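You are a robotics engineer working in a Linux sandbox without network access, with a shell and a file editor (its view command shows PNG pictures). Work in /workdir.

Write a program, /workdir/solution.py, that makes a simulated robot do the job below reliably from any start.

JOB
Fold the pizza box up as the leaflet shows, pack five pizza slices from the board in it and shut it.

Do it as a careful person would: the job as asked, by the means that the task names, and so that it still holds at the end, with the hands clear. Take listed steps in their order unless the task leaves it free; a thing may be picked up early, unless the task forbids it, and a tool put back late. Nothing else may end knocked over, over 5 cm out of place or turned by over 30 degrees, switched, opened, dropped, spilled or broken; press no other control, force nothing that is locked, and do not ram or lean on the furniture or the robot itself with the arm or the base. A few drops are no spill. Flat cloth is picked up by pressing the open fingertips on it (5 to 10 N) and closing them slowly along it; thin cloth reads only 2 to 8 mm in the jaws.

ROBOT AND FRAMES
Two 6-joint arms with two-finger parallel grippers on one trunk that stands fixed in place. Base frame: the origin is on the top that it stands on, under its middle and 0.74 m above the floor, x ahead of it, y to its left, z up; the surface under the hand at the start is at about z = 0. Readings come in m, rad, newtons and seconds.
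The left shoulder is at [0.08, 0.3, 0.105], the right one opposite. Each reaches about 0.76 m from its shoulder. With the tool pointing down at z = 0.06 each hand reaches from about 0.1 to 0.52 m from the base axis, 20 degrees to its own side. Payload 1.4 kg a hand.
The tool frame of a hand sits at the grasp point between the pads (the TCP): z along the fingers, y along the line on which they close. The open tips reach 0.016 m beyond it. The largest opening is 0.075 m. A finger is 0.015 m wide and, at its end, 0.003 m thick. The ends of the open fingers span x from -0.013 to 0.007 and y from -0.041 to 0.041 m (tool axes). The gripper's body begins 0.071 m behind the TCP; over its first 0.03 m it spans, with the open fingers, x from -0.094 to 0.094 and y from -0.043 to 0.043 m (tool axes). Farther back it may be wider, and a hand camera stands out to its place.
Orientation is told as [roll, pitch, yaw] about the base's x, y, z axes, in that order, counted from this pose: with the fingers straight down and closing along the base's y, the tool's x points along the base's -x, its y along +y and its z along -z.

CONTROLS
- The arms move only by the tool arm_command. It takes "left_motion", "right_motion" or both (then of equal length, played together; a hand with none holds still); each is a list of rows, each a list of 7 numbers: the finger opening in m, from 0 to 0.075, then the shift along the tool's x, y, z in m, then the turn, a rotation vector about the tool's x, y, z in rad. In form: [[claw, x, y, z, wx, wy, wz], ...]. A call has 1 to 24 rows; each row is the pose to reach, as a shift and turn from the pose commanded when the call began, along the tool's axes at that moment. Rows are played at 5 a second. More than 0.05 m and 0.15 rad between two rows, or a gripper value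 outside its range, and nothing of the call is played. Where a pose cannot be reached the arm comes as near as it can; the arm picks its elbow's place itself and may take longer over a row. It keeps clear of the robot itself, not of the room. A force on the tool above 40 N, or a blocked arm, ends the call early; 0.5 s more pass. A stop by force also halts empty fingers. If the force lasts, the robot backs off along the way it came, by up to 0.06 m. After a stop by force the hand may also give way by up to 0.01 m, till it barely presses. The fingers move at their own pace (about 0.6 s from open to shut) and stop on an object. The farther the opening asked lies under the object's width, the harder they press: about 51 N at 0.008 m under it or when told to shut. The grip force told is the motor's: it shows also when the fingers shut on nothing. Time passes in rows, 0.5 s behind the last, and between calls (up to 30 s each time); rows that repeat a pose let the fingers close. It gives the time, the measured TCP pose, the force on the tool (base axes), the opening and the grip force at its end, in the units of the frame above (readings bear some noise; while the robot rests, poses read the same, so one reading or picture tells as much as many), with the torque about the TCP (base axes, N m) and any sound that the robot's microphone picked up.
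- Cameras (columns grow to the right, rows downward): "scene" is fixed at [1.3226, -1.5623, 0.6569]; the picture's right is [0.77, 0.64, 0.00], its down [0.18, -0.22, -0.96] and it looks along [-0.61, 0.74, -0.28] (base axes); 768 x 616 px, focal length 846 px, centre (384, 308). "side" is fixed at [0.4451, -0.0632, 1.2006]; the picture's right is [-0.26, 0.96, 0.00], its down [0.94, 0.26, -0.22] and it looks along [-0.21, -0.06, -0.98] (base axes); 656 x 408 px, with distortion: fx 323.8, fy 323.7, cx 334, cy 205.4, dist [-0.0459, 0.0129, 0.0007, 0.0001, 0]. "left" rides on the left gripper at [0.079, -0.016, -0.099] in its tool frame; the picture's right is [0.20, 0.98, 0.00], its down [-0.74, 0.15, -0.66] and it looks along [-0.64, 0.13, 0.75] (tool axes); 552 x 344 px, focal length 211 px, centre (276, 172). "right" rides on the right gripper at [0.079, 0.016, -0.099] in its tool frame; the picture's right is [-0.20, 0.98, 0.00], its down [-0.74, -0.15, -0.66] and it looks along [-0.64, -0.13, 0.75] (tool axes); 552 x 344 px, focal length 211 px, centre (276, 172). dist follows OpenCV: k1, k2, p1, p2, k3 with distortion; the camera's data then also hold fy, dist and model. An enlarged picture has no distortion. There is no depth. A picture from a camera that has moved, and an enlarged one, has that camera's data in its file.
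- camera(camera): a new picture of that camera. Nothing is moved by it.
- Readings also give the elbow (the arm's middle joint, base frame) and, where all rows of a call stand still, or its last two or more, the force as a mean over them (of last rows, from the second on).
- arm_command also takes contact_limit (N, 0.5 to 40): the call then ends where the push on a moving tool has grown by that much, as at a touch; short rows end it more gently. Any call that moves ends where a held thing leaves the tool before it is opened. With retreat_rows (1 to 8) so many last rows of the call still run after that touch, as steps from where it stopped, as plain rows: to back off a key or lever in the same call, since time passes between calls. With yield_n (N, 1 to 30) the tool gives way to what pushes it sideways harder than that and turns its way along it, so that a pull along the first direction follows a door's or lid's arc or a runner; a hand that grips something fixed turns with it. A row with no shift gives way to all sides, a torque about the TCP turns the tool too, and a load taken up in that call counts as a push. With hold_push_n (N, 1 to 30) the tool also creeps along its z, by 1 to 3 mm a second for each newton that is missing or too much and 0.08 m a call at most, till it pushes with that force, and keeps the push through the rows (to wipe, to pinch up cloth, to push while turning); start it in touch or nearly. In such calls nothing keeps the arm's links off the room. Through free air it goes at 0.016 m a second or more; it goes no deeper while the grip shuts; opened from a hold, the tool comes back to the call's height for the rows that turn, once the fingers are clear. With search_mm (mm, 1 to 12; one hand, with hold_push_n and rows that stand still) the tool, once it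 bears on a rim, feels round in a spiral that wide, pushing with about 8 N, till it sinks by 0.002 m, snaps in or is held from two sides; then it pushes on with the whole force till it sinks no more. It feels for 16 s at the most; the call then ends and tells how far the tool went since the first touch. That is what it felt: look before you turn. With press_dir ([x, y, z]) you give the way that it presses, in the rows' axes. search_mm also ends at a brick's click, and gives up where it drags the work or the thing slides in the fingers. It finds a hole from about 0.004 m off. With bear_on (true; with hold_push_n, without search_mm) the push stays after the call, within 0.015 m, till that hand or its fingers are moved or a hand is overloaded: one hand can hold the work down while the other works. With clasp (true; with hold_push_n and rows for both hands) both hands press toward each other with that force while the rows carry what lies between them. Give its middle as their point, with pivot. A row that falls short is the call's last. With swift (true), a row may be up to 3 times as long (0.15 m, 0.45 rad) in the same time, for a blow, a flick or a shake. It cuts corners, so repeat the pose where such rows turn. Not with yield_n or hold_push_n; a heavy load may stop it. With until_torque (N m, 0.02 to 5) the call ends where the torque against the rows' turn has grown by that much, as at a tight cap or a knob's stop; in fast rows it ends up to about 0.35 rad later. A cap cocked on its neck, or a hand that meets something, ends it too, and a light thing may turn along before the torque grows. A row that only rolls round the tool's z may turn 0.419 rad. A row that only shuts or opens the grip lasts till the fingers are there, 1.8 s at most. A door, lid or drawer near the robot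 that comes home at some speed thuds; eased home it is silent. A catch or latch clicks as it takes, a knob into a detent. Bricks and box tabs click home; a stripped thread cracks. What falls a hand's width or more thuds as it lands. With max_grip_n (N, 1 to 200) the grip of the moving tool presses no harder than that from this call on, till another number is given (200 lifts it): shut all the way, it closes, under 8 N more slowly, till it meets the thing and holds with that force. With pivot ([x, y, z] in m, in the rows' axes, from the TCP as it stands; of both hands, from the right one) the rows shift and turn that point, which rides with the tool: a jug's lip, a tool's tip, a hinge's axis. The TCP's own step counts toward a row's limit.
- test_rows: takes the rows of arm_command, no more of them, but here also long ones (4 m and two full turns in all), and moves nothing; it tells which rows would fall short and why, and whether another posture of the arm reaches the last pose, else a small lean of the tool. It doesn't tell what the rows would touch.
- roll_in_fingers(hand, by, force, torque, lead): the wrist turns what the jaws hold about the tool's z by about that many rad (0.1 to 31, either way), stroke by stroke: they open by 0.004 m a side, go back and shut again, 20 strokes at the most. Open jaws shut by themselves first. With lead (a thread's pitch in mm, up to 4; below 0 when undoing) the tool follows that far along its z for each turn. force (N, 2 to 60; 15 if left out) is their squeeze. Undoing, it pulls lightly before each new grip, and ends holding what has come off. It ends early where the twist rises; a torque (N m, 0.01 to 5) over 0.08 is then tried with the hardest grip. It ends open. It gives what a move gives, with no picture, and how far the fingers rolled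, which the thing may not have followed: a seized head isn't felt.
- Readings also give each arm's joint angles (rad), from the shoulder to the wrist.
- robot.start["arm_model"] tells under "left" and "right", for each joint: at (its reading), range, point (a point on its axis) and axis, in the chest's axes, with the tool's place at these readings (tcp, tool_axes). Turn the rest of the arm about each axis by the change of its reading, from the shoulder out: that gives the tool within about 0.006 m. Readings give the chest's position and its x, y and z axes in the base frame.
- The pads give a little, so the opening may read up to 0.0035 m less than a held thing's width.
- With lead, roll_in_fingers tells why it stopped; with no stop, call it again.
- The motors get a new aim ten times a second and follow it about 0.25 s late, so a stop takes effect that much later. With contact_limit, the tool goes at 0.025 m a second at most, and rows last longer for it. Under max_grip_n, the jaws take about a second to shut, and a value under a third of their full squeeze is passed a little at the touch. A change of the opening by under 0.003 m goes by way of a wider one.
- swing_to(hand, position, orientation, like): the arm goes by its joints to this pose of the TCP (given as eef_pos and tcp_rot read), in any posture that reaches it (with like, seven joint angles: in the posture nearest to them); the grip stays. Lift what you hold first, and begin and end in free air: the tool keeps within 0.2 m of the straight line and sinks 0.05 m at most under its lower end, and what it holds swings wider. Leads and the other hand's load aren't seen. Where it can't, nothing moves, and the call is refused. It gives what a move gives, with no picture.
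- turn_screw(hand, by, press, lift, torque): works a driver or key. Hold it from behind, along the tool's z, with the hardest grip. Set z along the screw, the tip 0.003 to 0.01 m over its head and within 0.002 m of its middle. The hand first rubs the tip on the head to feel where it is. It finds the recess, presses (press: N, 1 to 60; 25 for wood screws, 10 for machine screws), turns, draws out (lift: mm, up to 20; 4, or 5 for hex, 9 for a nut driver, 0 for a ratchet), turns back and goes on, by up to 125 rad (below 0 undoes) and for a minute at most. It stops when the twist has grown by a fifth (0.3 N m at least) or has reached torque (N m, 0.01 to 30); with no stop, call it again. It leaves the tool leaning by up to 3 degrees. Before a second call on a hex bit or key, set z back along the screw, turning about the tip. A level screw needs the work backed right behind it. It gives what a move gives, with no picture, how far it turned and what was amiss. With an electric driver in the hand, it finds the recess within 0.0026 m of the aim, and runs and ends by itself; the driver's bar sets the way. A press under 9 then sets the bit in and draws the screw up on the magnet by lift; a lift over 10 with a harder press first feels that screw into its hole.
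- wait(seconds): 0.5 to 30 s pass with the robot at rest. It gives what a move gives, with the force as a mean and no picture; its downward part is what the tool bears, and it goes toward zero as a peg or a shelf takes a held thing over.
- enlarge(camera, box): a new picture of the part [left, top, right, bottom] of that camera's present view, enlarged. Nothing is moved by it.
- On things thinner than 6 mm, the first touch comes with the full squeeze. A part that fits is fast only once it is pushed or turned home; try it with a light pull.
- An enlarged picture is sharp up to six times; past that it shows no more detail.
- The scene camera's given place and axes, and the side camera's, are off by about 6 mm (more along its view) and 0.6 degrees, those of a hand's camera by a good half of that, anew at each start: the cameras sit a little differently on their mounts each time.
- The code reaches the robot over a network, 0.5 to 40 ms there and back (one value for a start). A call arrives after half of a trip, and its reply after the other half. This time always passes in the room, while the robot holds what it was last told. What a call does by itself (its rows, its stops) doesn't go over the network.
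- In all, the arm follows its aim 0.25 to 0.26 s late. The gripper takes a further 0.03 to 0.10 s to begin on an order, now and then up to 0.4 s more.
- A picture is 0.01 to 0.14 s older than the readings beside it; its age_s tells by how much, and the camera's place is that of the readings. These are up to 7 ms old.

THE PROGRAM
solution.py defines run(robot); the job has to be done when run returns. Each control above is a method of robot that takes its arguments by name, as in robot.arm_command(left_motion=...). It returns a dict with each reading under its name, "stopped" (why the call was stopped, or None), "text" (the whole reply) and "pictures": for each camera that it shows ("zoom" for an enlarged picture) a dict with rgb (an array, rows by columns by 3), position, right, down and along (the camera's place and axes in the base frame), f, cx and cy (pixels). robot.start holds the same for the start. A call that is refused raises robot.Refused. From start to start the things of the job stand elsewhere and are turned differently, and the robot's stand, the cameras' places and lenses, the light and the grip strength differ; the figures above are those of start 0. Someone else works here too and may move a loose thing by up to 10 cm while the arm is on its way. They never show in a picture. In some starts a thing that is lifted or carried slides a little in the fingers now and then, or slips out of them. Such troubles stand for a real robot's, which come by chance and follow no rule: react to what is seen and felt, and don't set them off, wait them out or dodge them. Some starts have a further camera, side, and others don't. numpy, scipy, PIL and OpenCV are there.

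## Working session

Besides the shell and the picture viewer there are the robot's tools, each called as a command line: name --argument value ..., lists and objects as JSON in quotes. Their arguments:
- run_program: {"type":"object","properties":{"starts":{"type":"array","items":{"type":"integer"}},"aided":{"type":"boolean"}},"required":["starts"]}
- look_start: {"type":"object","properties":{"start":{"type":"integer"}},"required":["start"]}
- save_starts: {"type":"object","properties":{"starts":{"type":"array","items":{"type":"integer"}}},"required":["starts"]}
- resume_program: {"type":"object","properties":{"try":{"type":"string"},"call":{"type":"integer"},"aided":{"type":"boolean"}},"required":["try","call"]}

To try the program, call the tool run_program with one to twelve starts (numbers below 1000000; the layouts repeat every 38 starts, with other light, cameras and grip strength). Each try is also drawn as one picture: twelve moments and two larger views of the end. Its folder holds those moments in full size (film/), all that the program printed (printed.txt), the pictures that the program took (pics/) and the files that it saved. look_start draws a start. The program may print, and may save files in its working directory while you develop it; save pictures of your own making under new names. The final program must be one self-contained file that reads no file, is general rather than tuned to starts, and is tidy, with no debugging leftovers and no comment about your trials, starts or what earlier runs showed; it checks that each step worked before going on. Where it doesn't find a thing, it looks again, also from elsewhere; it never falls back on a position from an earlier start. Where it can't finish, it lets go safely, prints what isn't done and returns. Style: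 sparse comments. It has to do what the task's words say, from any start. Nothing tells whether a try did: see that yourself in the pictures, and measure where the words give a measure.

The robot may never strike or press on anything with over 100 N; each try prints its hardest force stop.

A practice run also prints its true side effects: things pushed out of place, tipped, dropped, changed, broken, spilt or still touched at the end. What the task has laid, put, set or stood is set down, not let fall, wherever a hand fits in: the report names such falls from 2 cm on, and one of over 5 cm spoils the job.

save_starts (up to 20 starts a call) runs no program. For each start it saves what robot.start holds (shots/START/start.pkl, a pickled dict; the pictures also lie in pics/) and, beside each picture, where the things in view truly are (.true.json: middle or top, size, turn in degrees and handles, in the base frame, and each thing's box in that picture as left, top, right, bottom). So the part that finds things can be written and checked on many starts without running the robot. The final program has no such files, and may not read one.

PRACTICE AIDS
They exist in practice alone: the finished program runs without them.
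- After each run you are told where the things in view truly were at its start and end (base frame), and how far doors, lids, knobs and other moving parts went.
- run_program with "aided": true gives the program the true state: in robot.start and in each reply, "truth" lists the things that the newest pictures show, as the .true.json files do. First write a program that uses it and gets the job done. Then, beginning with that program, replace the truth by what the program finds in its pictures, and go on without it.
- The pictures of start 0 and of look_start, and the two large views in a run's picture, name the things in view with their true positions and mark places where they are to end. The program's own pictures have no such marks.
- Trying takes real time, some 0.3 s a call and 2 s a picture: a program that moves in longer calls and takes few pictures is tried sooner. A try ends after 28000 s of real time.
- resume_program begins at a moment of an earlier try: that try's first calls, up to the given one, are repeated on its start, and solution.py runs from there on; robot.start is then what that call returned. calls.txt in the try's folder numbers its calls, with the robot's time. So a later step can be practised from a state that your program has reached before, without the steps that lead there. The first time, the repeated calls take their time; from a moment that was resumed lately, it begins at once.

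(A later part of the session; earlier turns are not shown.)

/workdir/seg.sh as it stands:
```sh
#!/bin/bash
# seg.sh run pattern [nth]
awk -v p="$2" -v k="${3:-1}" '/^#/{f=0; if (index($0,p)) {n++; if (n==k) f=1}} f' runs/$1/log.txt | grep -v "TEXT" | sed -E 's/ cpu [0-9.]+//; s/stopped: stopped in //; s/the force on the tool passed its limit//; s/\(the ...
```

View /workdir/pics/m.png

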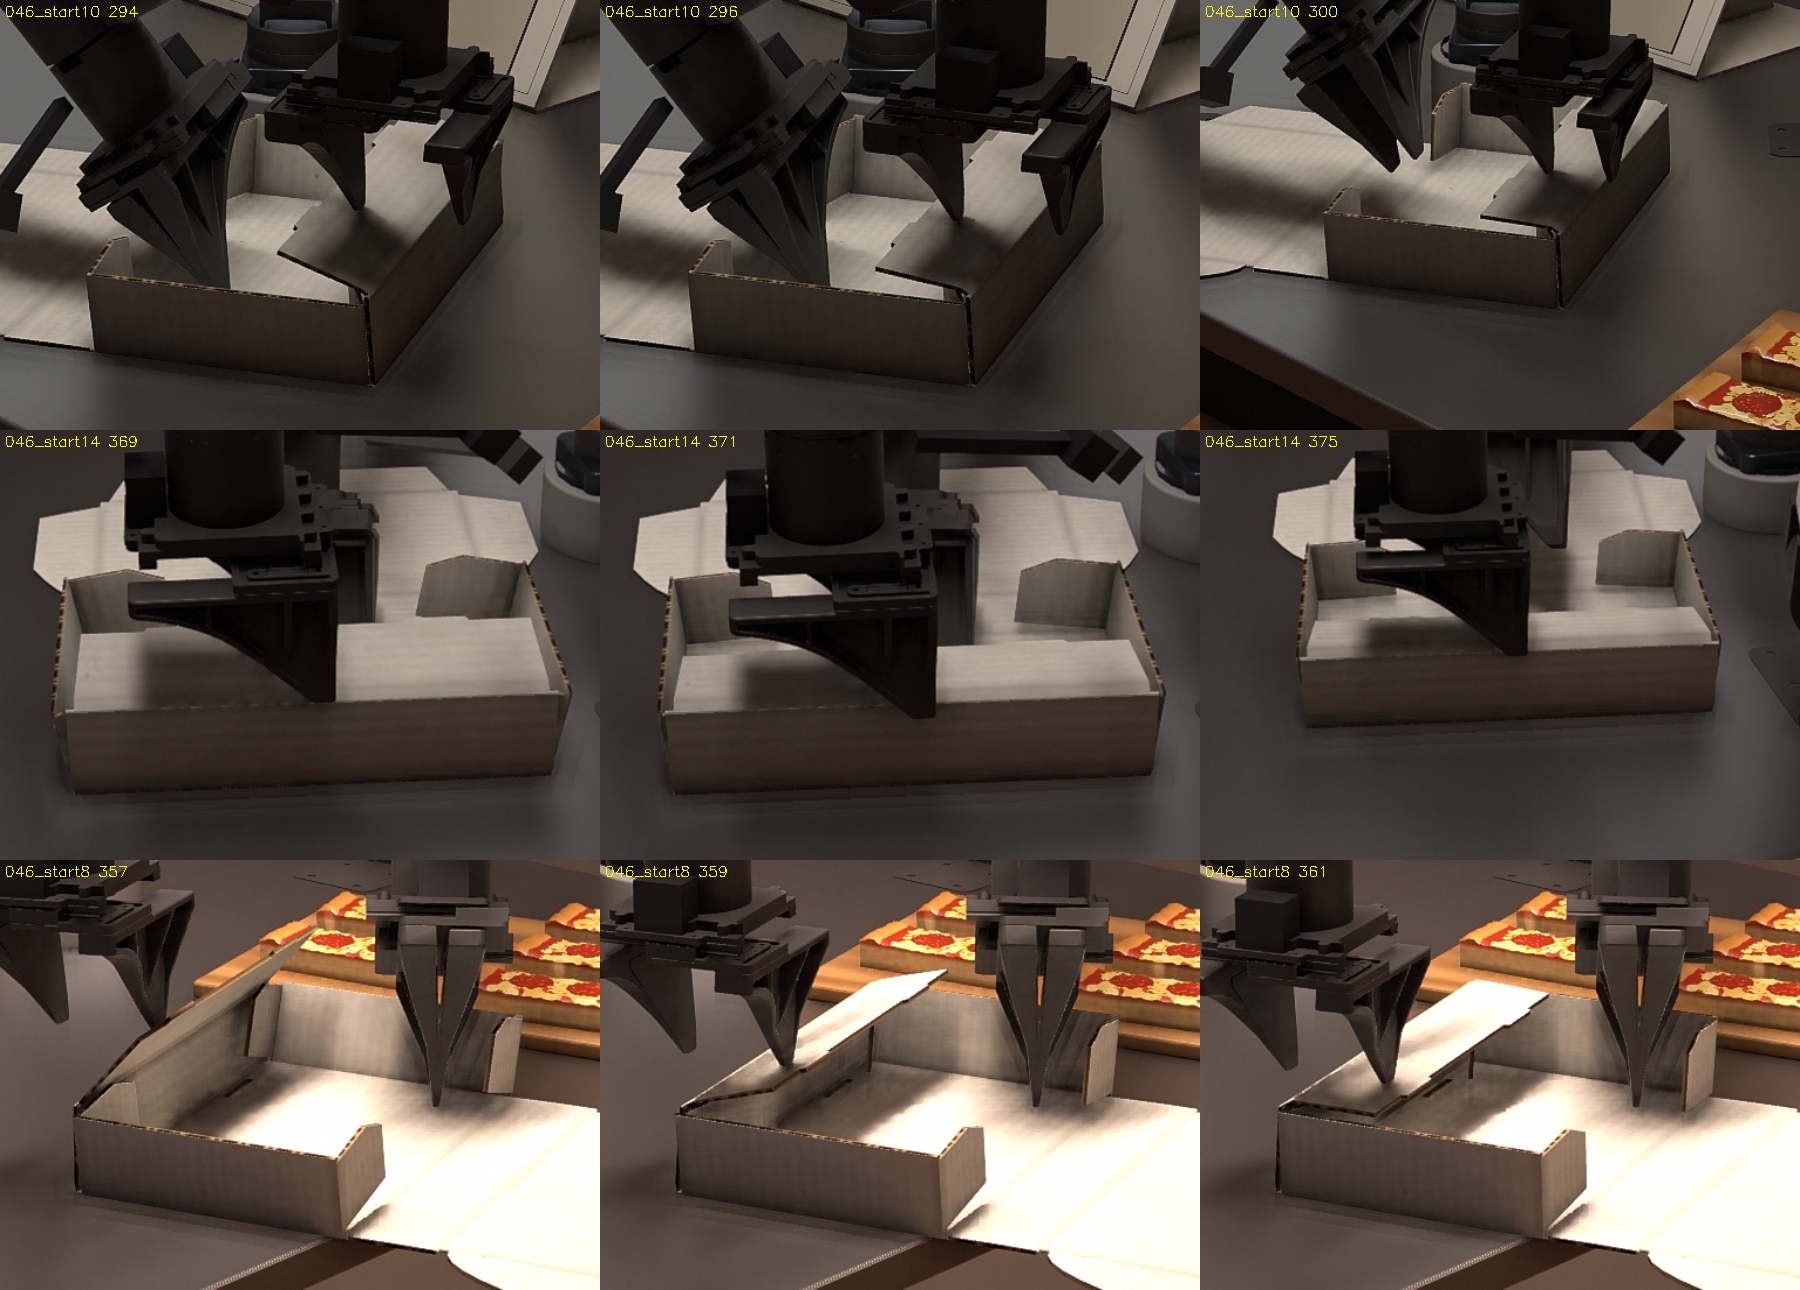

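```bash
cd /workdir && ./seg.sh 046_start14 "'lock'" 2 ; ./seg.sh 046_start0 "'lock'" 2 | head -30; ./seg.sh 046_start0 "# ('lock'" 1 | head -30;  ./seg.sh 046_start17 "# ('lock'" 1; ./seg.sh 046_start17 "# ('lock'" 2; ./seg.sh 046_start2 "# ('lock'" 1;  ./seg.sh 046_start8 "# ('lock'" 2; grep -h heard runs/046_*/log.txt | sort | uniq -c
```

```text
# ('lock', 'front') left cost 0.2 call 383 t=727
  hold r tip=-36,43,1 w=0 e=0,0,0 F=-1,-8,17 g=46 box=258,154,2 79 t0 ear+=80 ear-=82 front=51 inner=23 rim=32 side+=81
   check 1 moved 1,2,-1 err -10,-2,-1
  l tip=168,-33,62 w=56 e=-0,1,1 F=1,1,1 g=0 
  l tip=70,-32,76 w=56 e=-4,1,0 F=-1,1,-0 g=0 ear+=88 ear-=88 front=85 inner=28 rim=39 side+=79 side-=81
  l tip=63,-33,61 w=56 e=-3,1,0 F=0,2,4 g=0 box=258,155,2 79 t0 inner=37 rim=49 side+=81
  l tip=62,-33,48 w=56 e=-2,1,0 F=-0,-0,5 g=0 ear+=90 ear-=90 inner=44 rim=56 side+=84 side-=84
  l tip=60,-32,26 w=40 e=-1,1,-0 F=0,3,8 g=2 ear+=94 ear-=94 front=91 inner=66 rim=64 side+=86 side-=86
   row 5 (left hand): the held thing left the tool; the commanded pose is now the measured one
  l tip=69,-31,18 w=30 e=-0,1,0 F=0,-0,3 g=2 ear+=90 ear-=90 front=89 inner=89
  l tip=66,-31,15 w=8 e=-3,1,1 F=3,0,16 g=60 box=258,142,5 81 t2 inner=115 side+=88 side-=88
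  l tip=70,-33,6 w=9 e=-2,1,-0 F=0,-0,-0 g=11 box=259,148,2 79 t0 
  l tip=71,-35,9 w=9 e=-1,0,-1 F=-2,0,-2 g=25 box=262,150,5 78 t2 front=90 inner=116
  l tip=70,-34,4 w=11 e=-2,1,-0 F=-0,-0,0 g=3 box=259,149,2 78 t0 rim=62
  l tip=72,-35,5 w=8 e=-1,0,-0 F=-2,2,-0 g=60 box=262,150,4 79 t1 inner=118
  l tip=72,-35,5 w=9 e=-1,0,-1 F=-3,1,0 g=10 box=262,151,4 79 t1 
  l tip=72,-35,5 w=9 e=-1,0,-1 F=-3,1,0 g=10 
  l tip=76,-36,70 w=34 e=0,-0,-0 F=0,0,-0 g=0 box=269,160,2 76 t0 ear+=81 ear-=82 front=52 inner=70 rim=38 side+=82 side-=84
   study lesc front:59/0.60 back:0/0.00 side+:81/1.00 ear+:90/0.08 side-:83/1.00 ear-:83/0.00
   study lescle front:50/0.91 side+:68/0.00 ear+:80/0.00 side-:81/1.00 ear-:82/0.24
   study lesclele front:50/0.90 side+:67/0.00 ear+:80/0.01 side-:80/1.00 ear-:83/0.16
   study lescleleri front:50/1.00 side+:81/1.00 ear+:81/0.99 side-:82/1.00 ear-:82/0.85
   look 260,159,76 err -9,-1,-0 -> inner=26 rim=80 WRONG inner:26~70 rim:80~38
# ('lock', 'front') left cost 0.6 call 353 t=651
  hold r tip=-54,41,1 w=0 e=-0,0,-0 F=0,0,20 g=38 box=295,-161,2 -260 t0 
   check 1 moved 1,2,-0 err -2,2,0
  l tip=213,36,46 w=56 e=0,-0,-0 F=-1,-0,0 g=0 
  l tip=77,34,80 w=56 e=-5,-1,0 F=-2,6,0 g=0 ear+=94 ear-=93 front=84 inner=6 rim=48
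  l tip=60,33,59 w=56 e=-3,-1,0 F=-1,2,7 g=0 ear+=108 ear-=108 front=92 inner=14 rim=62 side+=82
  l tip=60,32,43 w=56 e=-2,-1,0 F=-3,4,4 g=0 ear+=95 ear-=95 front=91 inner=19 rim=81 side+=88
  l tip=57,34,24 w=40 e=-1,-0,0 F=-2,5,8 g=1 ear+=90 ear-=91 inner=30 rim=98 side+=90
  l tip=64,35,17 w=27 e=-1,-0,0 F=1,1,7 g=4 inner=54
   row 6 (right hand):  at 40 N 
   study lesc front:46/0.27 side+:88/1.00 ear+:90/0.00 side-:91/1.00 ear-:61/0.00
   study lescle front:46/0.27 side+:88/1.00 ear+:90/0.00 side-:91/1.00 ear-:61/0.00
   study lescleri front:46/0.27 side+:88/1.00 ear+:90/0.00 side-:91/1.00 ear-:61/0.00
   study lesclerile front:46/0.27 side+:88/1.00 ear+:90/0.00 side-:91/1.00 ear-:61/0.00
   look 301,-187,94 err -10,17,1 -> ear+=90 ear-=61 front=46 inner=33 rim=81 side+=88 side-=91 WRONG ear-:61~90 front:46~90 inner:
# ('lock', 'front') left cost 0.2 call 347 t=630
  hold r tip=-49,5,3 w=0 e=0,0,0 F=-0,-7,17 g=40 box=282,-159,2 -256 t0 ear-=74 side-=84
   check 1 moved 1,1,-0 err -3,-0,-0
  l tip=222,36,30 w=56 e=1,0,0 F=-0,0,1 g=0 
  l tip=82,33,80 w=56 e=-5,-1,0 F=-2,6,-2 g=0 box=282,-158,2 -256 t0 ear+=98 front=90 inner=6 rim=34
  l tip=66,32,60 w=56 e=-1,-1,0 F=-2,5,7 g=0 ear+=111 ear-=111 front=93 inner=17 rim=56 side+=80
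  l tip=67,33,50 w=56 e=-1,-1,0 F=1,3,17 g=0 inner=31 rim=59 side+=84
  l tip=60,32,23 w=40 e=-1,-1,0 F=-1,5,6 g=1 ear+=92 ear-=92 front=91 inner=36 rim=95 side+=90
  l tip=60,32,23 w=40 e=-1,-1,0 F=-1,5,6 g=1 
   row 5 (left hand): the held thing left the tool; the commanded pose is now the measured one
  l tip=67,33,19 w=30 e=-1,-0,0 F=-1,1,0 g=3 ear+=90 ear-=90 inner=53
   row 5 (left hand):  at 40 N 
   study lescsi front:94/0.41 side+:89/1.00 ear+:93/0.18 side-:89/1.00 ear-:85/0.00
SNAG out of reach
   row 3 (left hand): the arm was blocked (arm near the other arm); the commanded pose is now the meas
   study lescsi front:94/0.43 side+:89/1.00 ear+:93/0.18 side-:89/1.00 ear-:85/0.00
   study lescsi front:94/0.40 side+:89/1.00 ear+:93/0.18 side-:89/1.00 ear-:85/0.00
   study lescsi front:93/0.42 side+:89/1.00 ear+:93/0.18 side-:89/1.00 ear-:85/0.00
   look 285,-184,103 err -2,0,-0 -> ear+=93 ear-=85 front=93 inner=-1 rim=32 side+=89 side-=89 WRONG inner:-1~103 rim:32~76
# ('lock', 'front') left cost 0.0 call 420 t=1172
  hold r tip=-52,4,1 w=0 e=0,0,-0 F=-1,-4,19 g=43 box=287,-184,2 -257 t0 inner=103 rim=76 side-=89
SNAG no free path
   row 5 (right hand):  at 40 N 
   study lescsi front:89/0.90
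   look 307,-214,97 err -3,-1,0 -> ear+=90 ear-=90 front=89 inner=98 rim=81 
# ('lock', 'front') left cost 0.8 call 291 t=574
  hold r tip=-33,43,2 w=0 e=0,0,0 F=-1,-7,18 g=39 box=279,-152,2 74 t0 ear-=73 front=28 side-=84
   check 1 moved 1,1,1 err 1,-2,1
  l tip=223,73,38 w=57 e=0,0,-1 F=-1,1,0 g=0 
  l tip=82,68,79 w=57 e=-4,1,-0 F=-1,7,-0 g=0 box=279,-151,2 74 t0 ear+=97 front=88 inner=6 rim=44
  l tip=67,69,60 w=56 e=-1,0,-0 F=1,6,10 g=0 ear+=111 front=93 inner=16 rim=60 side+=82
  l tip=68,69,50 w=56 e=-1,-0,-0 F=3,6,17 g=0 inner=32 side+=85
  l tip=62,69,24 w=40 e=-0,-0,-0 F=1,2,7 g=2 ear+=92 front=91 inner=47 rim=85 side+=89
  l tip=62,69,24 w=40 e=-0,-0,-0 F=1,2,7 g=2 
  l tip=70,70,17 w=27 e=-0,-0,-0 F=2,0,9 g=4 inner=58 rim=97
  l tip=77,74,14 w=8 e=0,1,1 F=-0,6,3 g=53 box=280,-149,2 76 t0 ear+=90 inner=99 rim=81
  l tip=77,74,14 w=8 e=0,1,1 F=-0,6,3 g=53 
  l tip=69,65,67 w=33 e=-1,-0,0 F=1,-0,-1 g=0 
   study lesc front:67/0.41 side+:91/0.63 ear+:66/0.00 side-:90/1.00 ear-:62/0.21
   study lescle front:67/0.43 side+:91/0.61 ear+:66/0.00 side-:90/1.00 ear-:62/0.21
   study lesclele front:68/0.41 side+:91/0.63 ear+:66/0.00 side-:90/1.00 ear-:62/0.21
   study lescleleri front:67/0.43 side+:91/0.61 ear+:66/0.00 side-:90/1.00 ear-:61/0.21
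   look 280,-151,76 err 0,-2,-0 -> ear+=66 ear-=61 front=67 inner=9 rim=81 side+=91 side-=90 WRONG ear+:66~90 ear-:61~90 front:67~
# ('lock', 'front') right cost 0.0 call 367 t=648
  hold l tip=-44,-84,0 w=0 e=0,0,-0 F=-1,2,19 g=43 box=411,-235,2 -158 t0 ear+=81 ear-=82 front=51 inner=17 rim=31
   check 1 moved 1,-0,0 err -0,-0,1
  r tip=178,-1,58 w=56 e=-0,1,-1 F=2,-0,0 g=0 
  r tip=68,1,79 w=56 e=2,-4,-0 F=-4,-1,-1 g=0 box=411,-235,2 -157 t0 ear+=90 ear-=90 front=87 inner=22 rim=39 side+=80 side-=81
  r tip=61,2,61 w=56 e=1,-3,-0 F=-2,0,5 g=0 inner=37 rim=47
  r tip=58,3,48 w=56 e=0,-2,-0 F=1,0,6 g=0 ear+=94 ear-=94 front=89 rim=59 side+=84 side-=84
  r tip=60,1,25 w=40 e=-0,-1,0 F=-2,-2,6 g=1 front=91 inner=45 rim=84 side+=89 side-=89
   row 5 (right hand): the held thing left the tool; the commanded pose is now the measured one
  r tip=68,0,18 w=26 e=0,-1,-0 F=-1,-1,-1 g=4 box=412,-235,2 -157 t0 ear+=91 ear-=91 inner=56 rim=98
  r tip=61,-3,16 w=9 e=2,-2,-2 F=0,1,7 g=56 box=426,-231,4 -161 t2 ear+=90 inner=101 rim=79
  r tip=61,-3,16 w=9 e=2,-2,-2 F=0,1,7 g=56 
  r tip=69,1,69 w=34 e=0,-1,-0 F=1,-0,-1 g=0 box=425,-231,2 -161 t0 
   study riscsi front:90/0.00
   study riscsiri front:90/0.00
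   study riscsiriri front:90/0.00
   study scsiririle front:90/0.00
   look 424,-231,-161 err -561,-235,-3 -> ear+=90 ear-=90 front=90 inner=97 rim=83 side+=90 side-=89 
      4    TEXT heard: click, click
      1    TEXT heard: thud, thud
```

```bash
cd /workdir && wc -l src/*.py && cat src/ops.py
```

```text
    31 src/body.py
   112 src/card.py
    10 src/dbg.py
   227 src/dev.py
    19 src/e17.py
     6 src/e18.py
    11 src/e19.py
    30 src/e20.py
    63 src/e21.py
    85 src/geom.py
   101 src/jobs.py
    96 src/kin.py
   368 src/ops.py
   292 src/packer.py
   503 src/plan.py
   156 src/rig.py
   237 src/sight.py
    37 src/site.py
   105 src/space.py
   396 src/world.py
  2885 total


# The ways to work the card, all in the box's frame. Angles are in degrees here.
WIDTH = {'side': 0.0492, 'wing': 0.0411, 'flap': 0.0413, 'inner': 0.0537}
PLACES = {'side': (0, -0.04, 0.04), 'wing': (-0.215, -0.235, -0.195), 'flap': (0, -0.04, 0.04, -0.08, 0.08),
          'inner': (0, -0.035, 0.035, -0.07, 0.07)}


def kind(name):
    return name.rstrip('+-')


def sign(name):
    return -1 if name[-1] == '-' else 1


def frames_at(angles):
    return panel_frames({name: rad(a) for name, a in angles.items()})


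def span(a, b, step):
    return np.linspace(a, b, 2 + int(abs(b - a) / step))


def toward(angle):
    return vec(math.cos(rad(angle)), 0, math.sin(rad(angle)))


def behind(edge, spot, normal):
    """Where a fingertip has to be to bear on a panel at the spot, or with its pad on the panel's edge."""
    return spot - max(0, (spot - edge) @ normal) * normal


class Move:
    """Steps played in one go, which leave these angles. With feel, a touch-down. With aside, the other hand's fingertips go to
    these places (x, z). With pinches, card has to be in the jaws at the end. The moves `again` follow till the readings pass the test."""

    def __init__(self, *steps, feel=None, aside=(), pinches=False, leaves=None, till=None, again=(), **options):
        self.steps, self.feel, self.aside, self.leaves, self.options = steps, feel, aside, leaves or {}, options
        self.pinches, self.till, self.again = pinches, till, again


class Way:
    """One way to do a job: its moves, what speaks against it, the spots that need the table under them, and the card's sweep."""

    def __init__(self, *moves, cost=0.0, ground=(), sweep=(), hands=HANDS, pitch=None):
        self.hands, self.pitch = hands, pitch
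        self.moves, self.cost, self.ground, self.sweep = moves, cost, np.reshape(ground, (-1, 3)), np.reshape(sweep, (-1, 4))
        self.steps = [s for m in moves for s in m.steps]
        self.Ts = np.array([s.T for s in self.steps])
        self.spans = np.array([s.span for s in self.steps])


def outline_balls(angles, names, radius):
    frames = frames_at(angles)
    points = [apply(frames[n], np.insert(MARK_XY[MARK_PANEL == NAMES.index(n)][::4], 2, 0, 1)) for n in names]
    return np.insert(np.vstack(points), 3, radius, 1)


@functools.cache
def panel_sweep(name):
    names = [n + name[-1] for n in ('ear', 'heel')] if kind(name) == 'side' else [name]
    return np.vstack([outline_balls({name: a}, names, 0.002) for a in (30, 60, 100, 140)])


class Crease:
    """A place on a crease that lies on the table, with one fingertip inside of it and one outside."""

    def __init__(self, name, s, flip):
        panel = PANELS['rim' if name == 'inner' else name]
        self.along, self.out = panel['axis'], np.cross(Z, panel['axis'])
        self.point = panel['point'] * (1, 1, 0) + s * np.abs(self.along)
        self.width, self.flip = WIDTH[kind(name)], flip

    def step(self, inside, roll, width, jaw=None, press=0, lift=0.0, push=0):
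        anchor = self.point - inside * self.out + (THICK + lift) * Z
        R = turn(self.along, rad(roll)) @ axes(-Z, self.flip * self.out)
        return Step(tip_pose(anchor, R, -self.flip * width / 2), width if jaw is None else jaw, -press * Z - push * self.out, anchor, width)

    def across(self, inside, roll, bite):
        s = min(0.99, (inside * math.sin(rad(roll)) + bite) / self.width)
        return inside * math.cos(rad(roll)) + self.width * math.sqrt(1 - s * s)


def lever(name, s, flip, rest, dip, top=48):
    """One fingertip pins the card inside the crease; the other squeezes the panel's edge and rolls it up."""
    c = Crease(name, s, flip)
    bite = c.width * math.sin(rad(max(0, rest)))
    inside = min(0.028, 0.07 - c.width * math.cos(rad(rest)))
    first = np.interp(rest, (3, 12), (-dip, -0.5))
    press, grip = (OPT.get('press', 25), OPT.get('grip', 16)) if rest < 12 else (22, 13)

    def rolled(roll):
        r = max(0, roll)
        return c.step(inside, roll, c.across(inside, roll, bite), 0, press * np.interp(r, (4, 20, 48), (1, 0.72, 0.6)), 0.003 * math.sin(rad(r)), 6 - r / 10)

    last = c.across(inside, top, bite)
    return Way(Move(c.step(inside, first, OPEN, lift=0.02 + bite)),
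               Move(c.step(inside, first, OPEN), feel=(0, -flip * OPEN / 2, TIP)),
               Move(c.step(inside, first, OPEN, press=press)),
               Move(rolled(first), rest=2, max_grip_n=grip),
               Move(*map(rolled, np.r_[np.arange(first, 9, OPT.get('rate', 3))[1:], np.linspace(9, top, OPT.get('late', 7))]), rest=1),
               Move(c.step(inside, top, last, OPEN, 3), c.step(inside, top - 10, OPEN, lift=0.004), c.step(inside, 15, OPEN, lift=0.01),
                    c.step(0.01, 0, OPEN, lift=0.06)),
               cost=abs(dip - 3.3) / 4, ground=[c.point - inside * c.out, c.point + c.width * c.out], sweep=panel_sweep(name))


def press_over(name, s, flip, rest, top, roll):
    """One fingertip pins the card; the other presses a raised panel nearly flat, so that it springs back to upright."""
    c = Crease(name, s, flip)
    inside = min(c.width - 0.006, 0.067 - c.width * math.cos(rad(rest)))
    most = min(top, roll + deg(math.acos((OPT.get('spare', 0.0) - inside * math.cos(rad(roll))) / c.width)))
    bite = c.width * math.sin(rad(rest))
    first, last = c.across(inside, roll, bite), inside * math.sin(rad(most)) / math.sin(rad(most - roll)) + 0.001

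    def at(r, width, press):
        return c.step(inside, r, width, press=press, lift=0.003 * math.sin(rad(r)))

    return Way(Move(c.step(inside, 0, OPEN, lift=0.02 + bite)),
               Move(c.step(inside, 0, OPEN), feel=(0, -flip * OPEN / 2, TIP)),
               Move(at(0, c.across(inside, 0, bite), 12), *[at(r, c.across(inside, r, bite), 18 - r / 8) for r in span(0, roll, 7)[1:]],
                    *[at(roll, w, 12) for w in span(first, last, 0.005)[1:]], max_grip_n=OPT.get('crush', 25), rest=OPT.get('linger', 8)),
               Move(*[at(roll * (1 - k), last + k * (0.066 - last), 6) for k in np.linspace(0, 1, 10)[1:]],
                    c.step(inside - 0.008, 0, OPEN, lift=0.005), c.step(inside - 0.008, 0, OPEN, lift=c.width + 0.012),
                    leaves={name: sprung(most - 14)}),
               cost=(top - most) / 20 + roll / 100, ground=[c.point - inside * c.out], sweep=panel_sweep(name))


def flatten(name, s, flip, rest, top):
    """One fingertip pins the card beyond a raised panel's reach; the other lays the panel flat, so that it springs back to square."""
    c = Crease(name, s, flip)
    inside = min(c.width + 0.004, 0.068 - c.width * math.cos(rad(rest)))

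    def outer(angle, share):
        return vec(inside, 0, -THICK / 2) + THICK / 2 * toward(angle - 90) + share * c.width * toward(angle)

    def at(angle, press, share=1.0):
        roll = share * min(deg(math.atan2(*outer(a, 0.7)[::-2])) for a in (angle, angle - 25))
        tip = outer(angle, 0) @ toward(angle - 90) / math.sin(rad(angle - roll))
        return c.step(inside, roll, max(tip, outer(angle, 1) @ toward(roll)), press=press, lift=0.003 * math.sin(rad(roll)))

    return Way(Move(c.step(inside, 0, OPEN, lift=0.015 + c.width)),
               Move(c.step(inside, 0, OPEN), feel=(0, -flip * OPEN / 2, TIP)),
               Move(*[at(rest, 14, k) for k in (0, 0.5)], *[at(a, np.interp(a, (120, 165), (14, 20))) for a in span(rest, top, 7)],
                    max_grip_n=30, rest=5),
               Move(*[at(a, 8) for a in span(top, 75, 15)[1:]], at(70, 4, 0.5), c.step(inside - 0.008, 0, OPEN, lift=0.005),
                    c.step(inside - 0.008, 0, OPEN, lift=c.width + 0.012), leaves={name: sprung(top)}),
               ground=[c.point - inside * c.out], sweep=panel_sweep(name))


def sprung(angle):
    """Where a crease comes to rest after it was bent this far."""
    return 0.59 * (angle - 15)


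def turn_ear(name, flip, lean, side, now, top):
    """Pinches an ear from above and turns it in past square, so that it springs back to square."""
    end, out = np.sign(PANELS[name]['point'][0]), sign(name)
    R = turn(Z, rad(lean)) @ axes(-out * Y, flip * Z)
    grip = tip_pose(vec(end * (0.1198 if R[0, 0] * end > 0 else 0.1108), out * 0.161, THICK / 2), R)

    def at(angle, jaw=0.0, lift=0.0, wall=np.clip(side, 78, 82)):
        T = frames_at({'side' + name[-1]: wall, name: angle})[name] @ grip
        return Step(shifted(T, -lift * T[:3, 2]), jaw, span=max(jaw, THICK))

    rest = max(now, 0.55 * top)
    return Way(Move(at(now, 0.04, 0.035, side)),
               Move(at(now, 0.04, 0, side), rest=1),
               Move(at(now, 0, 0, side), rest=4, max_grip_n=OPT.get('pinch', 40), pinches=True),
               Move(*map(at, span(now, top, 8)), rest=OPT.get('dwell', 6), leaves={name: top}),
               Move(*map(at, span(top, rest, 8)[1:]), at(rest, 0.025), at(rest, 0.025), at(rest, 0.025, 0.04), leaves={name: rest}),
               cost=abs(lean) / 40)


FINGER_EDGE = np.vstack([np.linspace((x0, 0, 0), (x1, 0, -0.048), 25) for x0, x1 in ((0.0065, 0.007), (-0.004, -0.052))])


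def tuck(name, flip, pitch, side, now, top):
    """The inner finger sweeps an ear round. Then the jaws squeeze it against its side wall, so that it springs back to square."""
    end, out = np.sign(PANELS[name]['point'][0]), sign(name)
    R = turn(Y, rad(pitch)) @ axes(-Z, flip * out * Y)
    edge = FINGER_EDGE @ R.T
    lead = (-end * edge[edge[:, 2] < 0.019, 0]).max()
    arm, wall, first = 0.03, 0.1265 + 0.042 * math.cos(rad(side)), min(now, 75) - 25

    def at(ahead, inner, outer, lift=0.0, push=0.0):
        tip = vec(end * (0.0758 + ahead + lead), out * inner, 0.028 + lift)
        return Step(tip_pose(tip, R, -flip * (outer - inner) / 2), outer - inner, -out * push * Y)

    def sweep(e, lift=0.0, hinge=None):
        radius = np.interp(e, (0, 60, 115), (0.044 - 0.6 * lead, 0.042, arm))
        hinge = hinge or np.interp(e, (first, first + 35, 115), (wall + 0.008, 0.131, 0.128))
        c, s = math.cos(rad(e)), math.sin(rad(e))
        inner = hinge - radius * s
        outer = max(inner + 0.02, np.interp(e, (95, 125), (wall + 0.013, 0.134)))
        return at(radius * c + 0.0015 * s, inner, outer, lift, np.interp(e, (5, 25, 50, 75), (0, 2, 2, 0)) * (now < 20))

    jaw = THICK + arm * math.tan(rad(180 - top))
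    squeeze = [at(-arm, 0.106 + k * (0.022 - jaw), 0.132 - 0.004 * k) for k in np.linspace(0, 1, 4)]
    return Way(Move(sweep(first, 0.036)),
               Move(sweep(first), *map(sweep, span(first, 125, 11)[1:]), squeeze[0], pace=0.015, rest=1, max_grip_n=OPT.get('nip', 15)),
               Move(*squeeze[1:], rest=7, leaves={name: top}),
               Move(at(-arm, 0.104, wall + 0.01), at(-arm, 0.1, wall + 0.014), *map(sweep, (100, 80)), sweep(62, 0, wall + 0.008),
                    sweep(62, 0.036, wall + 0.008), pace=0.018, leaves={name: sprung(top)}),
               cost=0.8 + abs(pitch) / 50 + 60 * (lead - 0.007))


def wall_spot(front, curl, reach, s):
    """A spot on the outside of the inner wall."""
    bend = min(0.85 * curl, 45 + curl / 4)
    return apply(frames_at({'front': front, 'rim': bend, 'inner': curl - bend})['inner'], (0.1348 + reach, s, 0))


def raise_front(s, flip, front, curl, tilt):
    """The shut fingers scoop the inner wall's edge up and swing it on round the front wall's crease."""
    R = axes(toward(270 - tilt), flip * toward(-tilt))

    def step(tip, push=0, up=0):
        return Step(tip_pose(tip, R, -flip * 0.003), 0, -push * X + up * Z)

    def swung(by):
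        crease = vec(0.079, s, 0)
        return crease + turn(-Y, rad(by)) @ (tips[-1] - crease)

    edge, most = wall_spot(front, curl, 0.047, s), OPT.get('swing', 38)
    start = vec(edge[0] + 0.014, s, max(0.006 * math.sin(rad(tilt)), edge[2] - 0.022))
    tips = np.array([wall_spot(front + k * (41 - front), curl + k * max(0, 35 - curl), 0.047, s) for k in np.linspace(0, 1, 9)]) - (0.003, 0, 0.02)
    tips[:, 2] = np.maximum(tips[:, 2], start[2] + 0.001)
    return Way(Move(step(start + 0.04 * toward(90 - tilt) + 0.02 * Z)),
               Move(step(start), feel=(0, flip * 0.003, TIP) if start[2] < 0.0031 else None),
               Move(step(start + 0.001 * Z), *[step(tip, 5, 4 - k / 2) for k, tip in enumerate(tips)], pace=0.01, rest=1),
               Move(*[step(swung(by), 5) for by in span(0, most, 6)[1:]], pace=0.01, rest=6),
               Move(*[step(swung(by), max(0, by / 8)) for by in span(most, -10, 12)[1:]], step(swung(-10) + 0.035 * X + 0.01 * Z),
                    step(swung(-10) + 0.04 * X + 0.04 * Z), pace=0.02, leaves={'front': 35}),
               cost=(30 - tilt) / 30, ground=[vec(0.07, s, 0), start])


def lock_front(s, flip, front, curl, tilt):
    """The leading fingertip pushes the front wall against the held side and rides the inner wall over and down.
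    Then the jaws pinch both walls and work the tabs over the floor till they click."""
    def step(tip, tilt, width, push=0, press=0, jaw=None):
        R = axes(toward(270 - tilt), flip * toward(-tilt))
        return Step(tip_pose(tip, R, -flip * width / 2), width if jaw is None else jaw, -push * X - press * Z, tip, width)

    def spot(f, c, reach=None):
        root, tip = wall_spot(f, c, 0, s), wall_spot(f, c, reach or np.interp(c, (100, 135), (0.03, 0.04)), s)
        return root + (tip - root) * (min(1, (0.077 - root[2]) / (tip[2] - root[2])) if tip[2] > 0.077 else 1)

    def pushing(f, off=0.0):
        lean = np.interp(f, (60, 88), (tilt, 0))
        tip = behind(wall_spot(f, curl, 0.048, s), spot(f, curl, 0.03 - 0.012 * bent), toward(193 - lean)) + (0.003 + off) * toward(90 * bent)
        return step(tip, lean, wide, *((0, 0) if off else (np.interp(f, (front, 90), (1, 5)) + 3 * bent, 12 * bent)))

    def folding(c):
        c = max(c, curl + 12 * bent)
        tip, lean = spot(90, c) + np.interp(c, (60, 90), (0.002, 0)) * X, np.interp(c, (110, 150), (0, -5))
        width = min(wide, np.interp(c, (80, 100, 130), (0.06, 0.02, 0)) + (vec(0.0805, s, 0.052) - tip) @ toward(-lean))
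        return step(tip, lean, width, np.interp(c, (60, 120), (5, 3)), np.interp(c, (min(curl, 55), 60, 120, 160), (2, 10, 10, 4)))

    def pinch(lean=0, press=0):
        return step(home, lean, 0.01, 2, press, 0)

    def rock(press, grip):
        return Move(*[pinch(lean, press) for lean in (0, -15, -15, 5, 5, -15, -15, 5, 5, 0)], rest=1, max_grip_n=grip)

    wide, bent, curl = 0.056, np.interp(curl, (55, 90), (0, 1)), min(curl, 120)
    front = min(front - 12 * (1 - bent), 55 + 25 * bent)
    start, home = pushing(front, 0.022), spot(90, 180)
    sweep = [(*wall_spot(90, c, 0.05, v), 0.006) for c in range(0, 180, 15) for v in np.linspace(-0.12, 0.12, 17)]
    down = [folding(c) for c in span(100, 135, 6)[1:]]
    ease = Move(*map(folding, (120, 105, 90, 76, 76, 76, 84, 92, 92, 80, 80, 88, 96, 100, 100)), *down, rest=1)
    return Way(Move(Step(shifted(start.T, 0.04 * Z), wide)),
               Move(start, rest=1),
               Move(*map(pushing, span(front, 90, 6)), pace=0.008, rest=2, max_grip_n=200),
               Move(*map(folding, span(min(curl + 5, 70), 75, 6)), pace=0.005, rest=1),
               Move(*map(folding, (80, 84, 88, 92, 92, 80, 80, 88, 96, 96, 84, 84, 92, 96, 100)), pace=0.005, rest=2),
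               Move(*down, rest=1, till=lambda reply, hand: reply[hand + '_force'][2] < 18, again=[ease] * 3),
               Move(*map(folding, span(135, 160, 7)[1:]), rest=1),
               Move(pinch(-5), rest=5, till=lambda reply, hand: reply['clicks'] >= 2,
                    again=[rock(0, 200), rock(8, 14), rock(0, 30), rock(10, 8), rock(10, 200), rock(8, 14)]),
               Move(pinch(), *[step(home - 0.012 * X + z * Z, 0, 0.034) for z in (0, 0, 0, 0.06)], max_grip_n=200),
               cost=(20 - tilt) / 30 + abs(s) * 5, ground=[vec(0.07, s, 0)], sweep=sweep)


# Where each slice is lowered across the box, and where it is then slid to, up to its neighbour.
BERTHS = [(-0.078, -0.086), (-0.022, -0.044), (0.02, -0.002), (0.064, 0.04), (0.091, 0.083)]
PITCHES = (0, 15, -15, 28, -28)


def slice_grip(pitch, flip):
    return tip_pose(vec(0, 0, 0.009), axes(-Z, flip * X) @ turn(Y, rad(pitch)))


def lay_slice(berth, pitch, flip, hands):
    """Slides a slice up to the last one with the fingertips just above that, and lets it settle."""
    def at(v, lift, jaw=0.0):
        return Step(pose((-0.003, v, THICK + lift), turn(Z, math.pi / 2)) @ slice_grip(pitch, flip), jaw, span=max(jaw, 0.038))

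    (first, last), low = BERTHS[berth], 0.012 if berth else 0.001
    return Way(Move(at(first, 0.07)),
               Move(at(first, 0.028), rest=1),
               Move(at(first, low), at(first, low), at(last, low), pace=0.006, rest=2),
               Move(*[at(last, low, 0.048)] * 3, at(last, 0.04, 0.048), at(last, 0.07, 0.048), pace=0.015),
               cost=abs(pitch) / 40, ground=[vec(0, last, 0)], hands=hands, pitch=pitch)


def lid_angles(total, rest=(0, 0)):
    """How the back wall's crease and the lid's share a turn, from where they rest."""
    lid = max(total - 89, rest[1] + 12 * np.clip((total - sum(rest)) / (101 - rest[0]), 0, 1) ** 2)
    return {'back': total - lid, 'lid': lid}


@functools.cache
def lid_sweep(top):
    return np.vstack([outline_balls({**lid_angles(total), 'flap': 65, 'wing+': 88, 'wing-': 88}, ('lid', 'flap', 'wing+', 'wing-'), 0.002)
                      for total in span(12, top, 8)])


def raise_lid(wing, flip, first, top, pitches):
    """Pinches a wing lightly, so that it can turn in the fingers, and raises the back wall and the lid by it."""
    def at(total, jaw=0, back=0.0):
        pin = apply(frames_at({**lid_angles(total), wing: 93})[wing], (-0.213, sign(wing) * 0.15, THICK / 2))
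        up = toward(90 - np.interp(total, (0, top), pitches))
        return Step(tip_pose(pin + (back - 0.009) * up, axes(-up + 0.05 * sign(wing) * Y, flip * Y)), jaw)

    rest = max(first, 0.5 * (top - 25))
    return Way(Move(at(first, 0.04, 0.04)),
               Move(at(first, 0.04), rest=1),
               Move(at(first), rest=4, max_grip_n=15, pinches=True),
               Move(*map(at, span(first, top, 6)[1:]), rest=6, leaves=lid_angles(top)),
               Move(*map(at, span(top, rest, 8)[1:]), at(rest, 0.036), at(rest, 0.036), at(rest, 0.036, 0.05), leaves={'back': rest, 'lid': 0}),
               cost=(95 - top) / 25 + abs(pitches[0]) / 100, sweep=lid_sweep(top))


# The fingertips that keep the box from sliding while the lid is swung over, and their way from there round the flap (x, z).
STOP = (0.0845, 0.03)
STEER = [(0.105, 0.035), (0.108, 0.09), (0.088, 0.083), (0.074, 0.074), (0.064, 0.071), (0.056, 0.07)]


def shut_lid(s, flip, rest, tilts, lean):
    """The rear finger swings the lid over; the other hand steers the flap in behind the front wall."""
    def lid_spot(total, reach):
        return apply(frames_at(lid_angles(total, rest))['lid'], (-0.1282 - reach, s, 0))

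    def pushing(total, force=2, off=0.0):
        tilt = np.interp(total, (40, 100, 150), tilts)
        R = turn(X, -flip * rad(lean)) @ turn(Y, -rad(tilt)) @ axes(-Z, flip * X)
        rear = behind(lid_spot(total, 0.1495), lid_spot(total, np.interp(total - rest[1], (60, 92, 160), (0.123, 0.088, 0.112))), toward(tilt))
        rear -= np.interp(total, (0, 60), (0.012, 0)) * Z
        rear += max(0, 0.004 - rear[2]) * Z + off * toward(np.interp(total, (90, 150), (180, 110)))
        return Step(tip_pose(rear, R, -flip * OPEN / 2), OPEN, force * toward(90 - total), rear)

    first = min(sum(rest), 150)
    near = pushing(first, 0, 0.022)
    free = min(Space(card_slabs(np.eye(4), {**{n: rad(a) for n, a in lid_angles(t, rest).items()}, 'flap': 1.1}))
               .clearance(hand_balls(pushing(t).T, OPEN)[FINGERS:]).min() for t in span(max(first, 60), 160, 15))
    return Way(Move(Step(shifted(near.T, -0.05 * near.T[:3, 2]), OPEN)),
               Move(near, rest=1),
               Move(*map(pushing, span(first, max(first, 120), 6)), pace=0.018, leaves=lid_angles(120)),
               Move(*[pushing(t, 3) for t in span(max(first, 120), OPT.get('ajar', 159), 5)[1:]], pace=0.01, rest=2),
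               Move(aside=STEER, pace=0.008, rest=2),
               Move(pushing(167, 5), pace=0.004, rest=2),
               Move(aside=[(0.075, 0.072), (0.115, 0.085)], pace=0.012),
               Move(pushing(174, 9), pushing(180, OPT.get('home', 12)), pace=0.004, rest=OPT.get('stay', 15)),
               Move(pushing(180, 0), pushing(180, 0, 0.012), pace=0.003, rest=2),
               Move(pushing(180, 0, 0.06), leaves=lid_angles(180)),
               cost=abs(lean) / 40 + abs(s) * 5 + (25 - tilts[1]) / 40 + (100 * max(0, 0.015 - free) if free > 0.004 else np.inf),
               sweep=lid_sweep(160))
```

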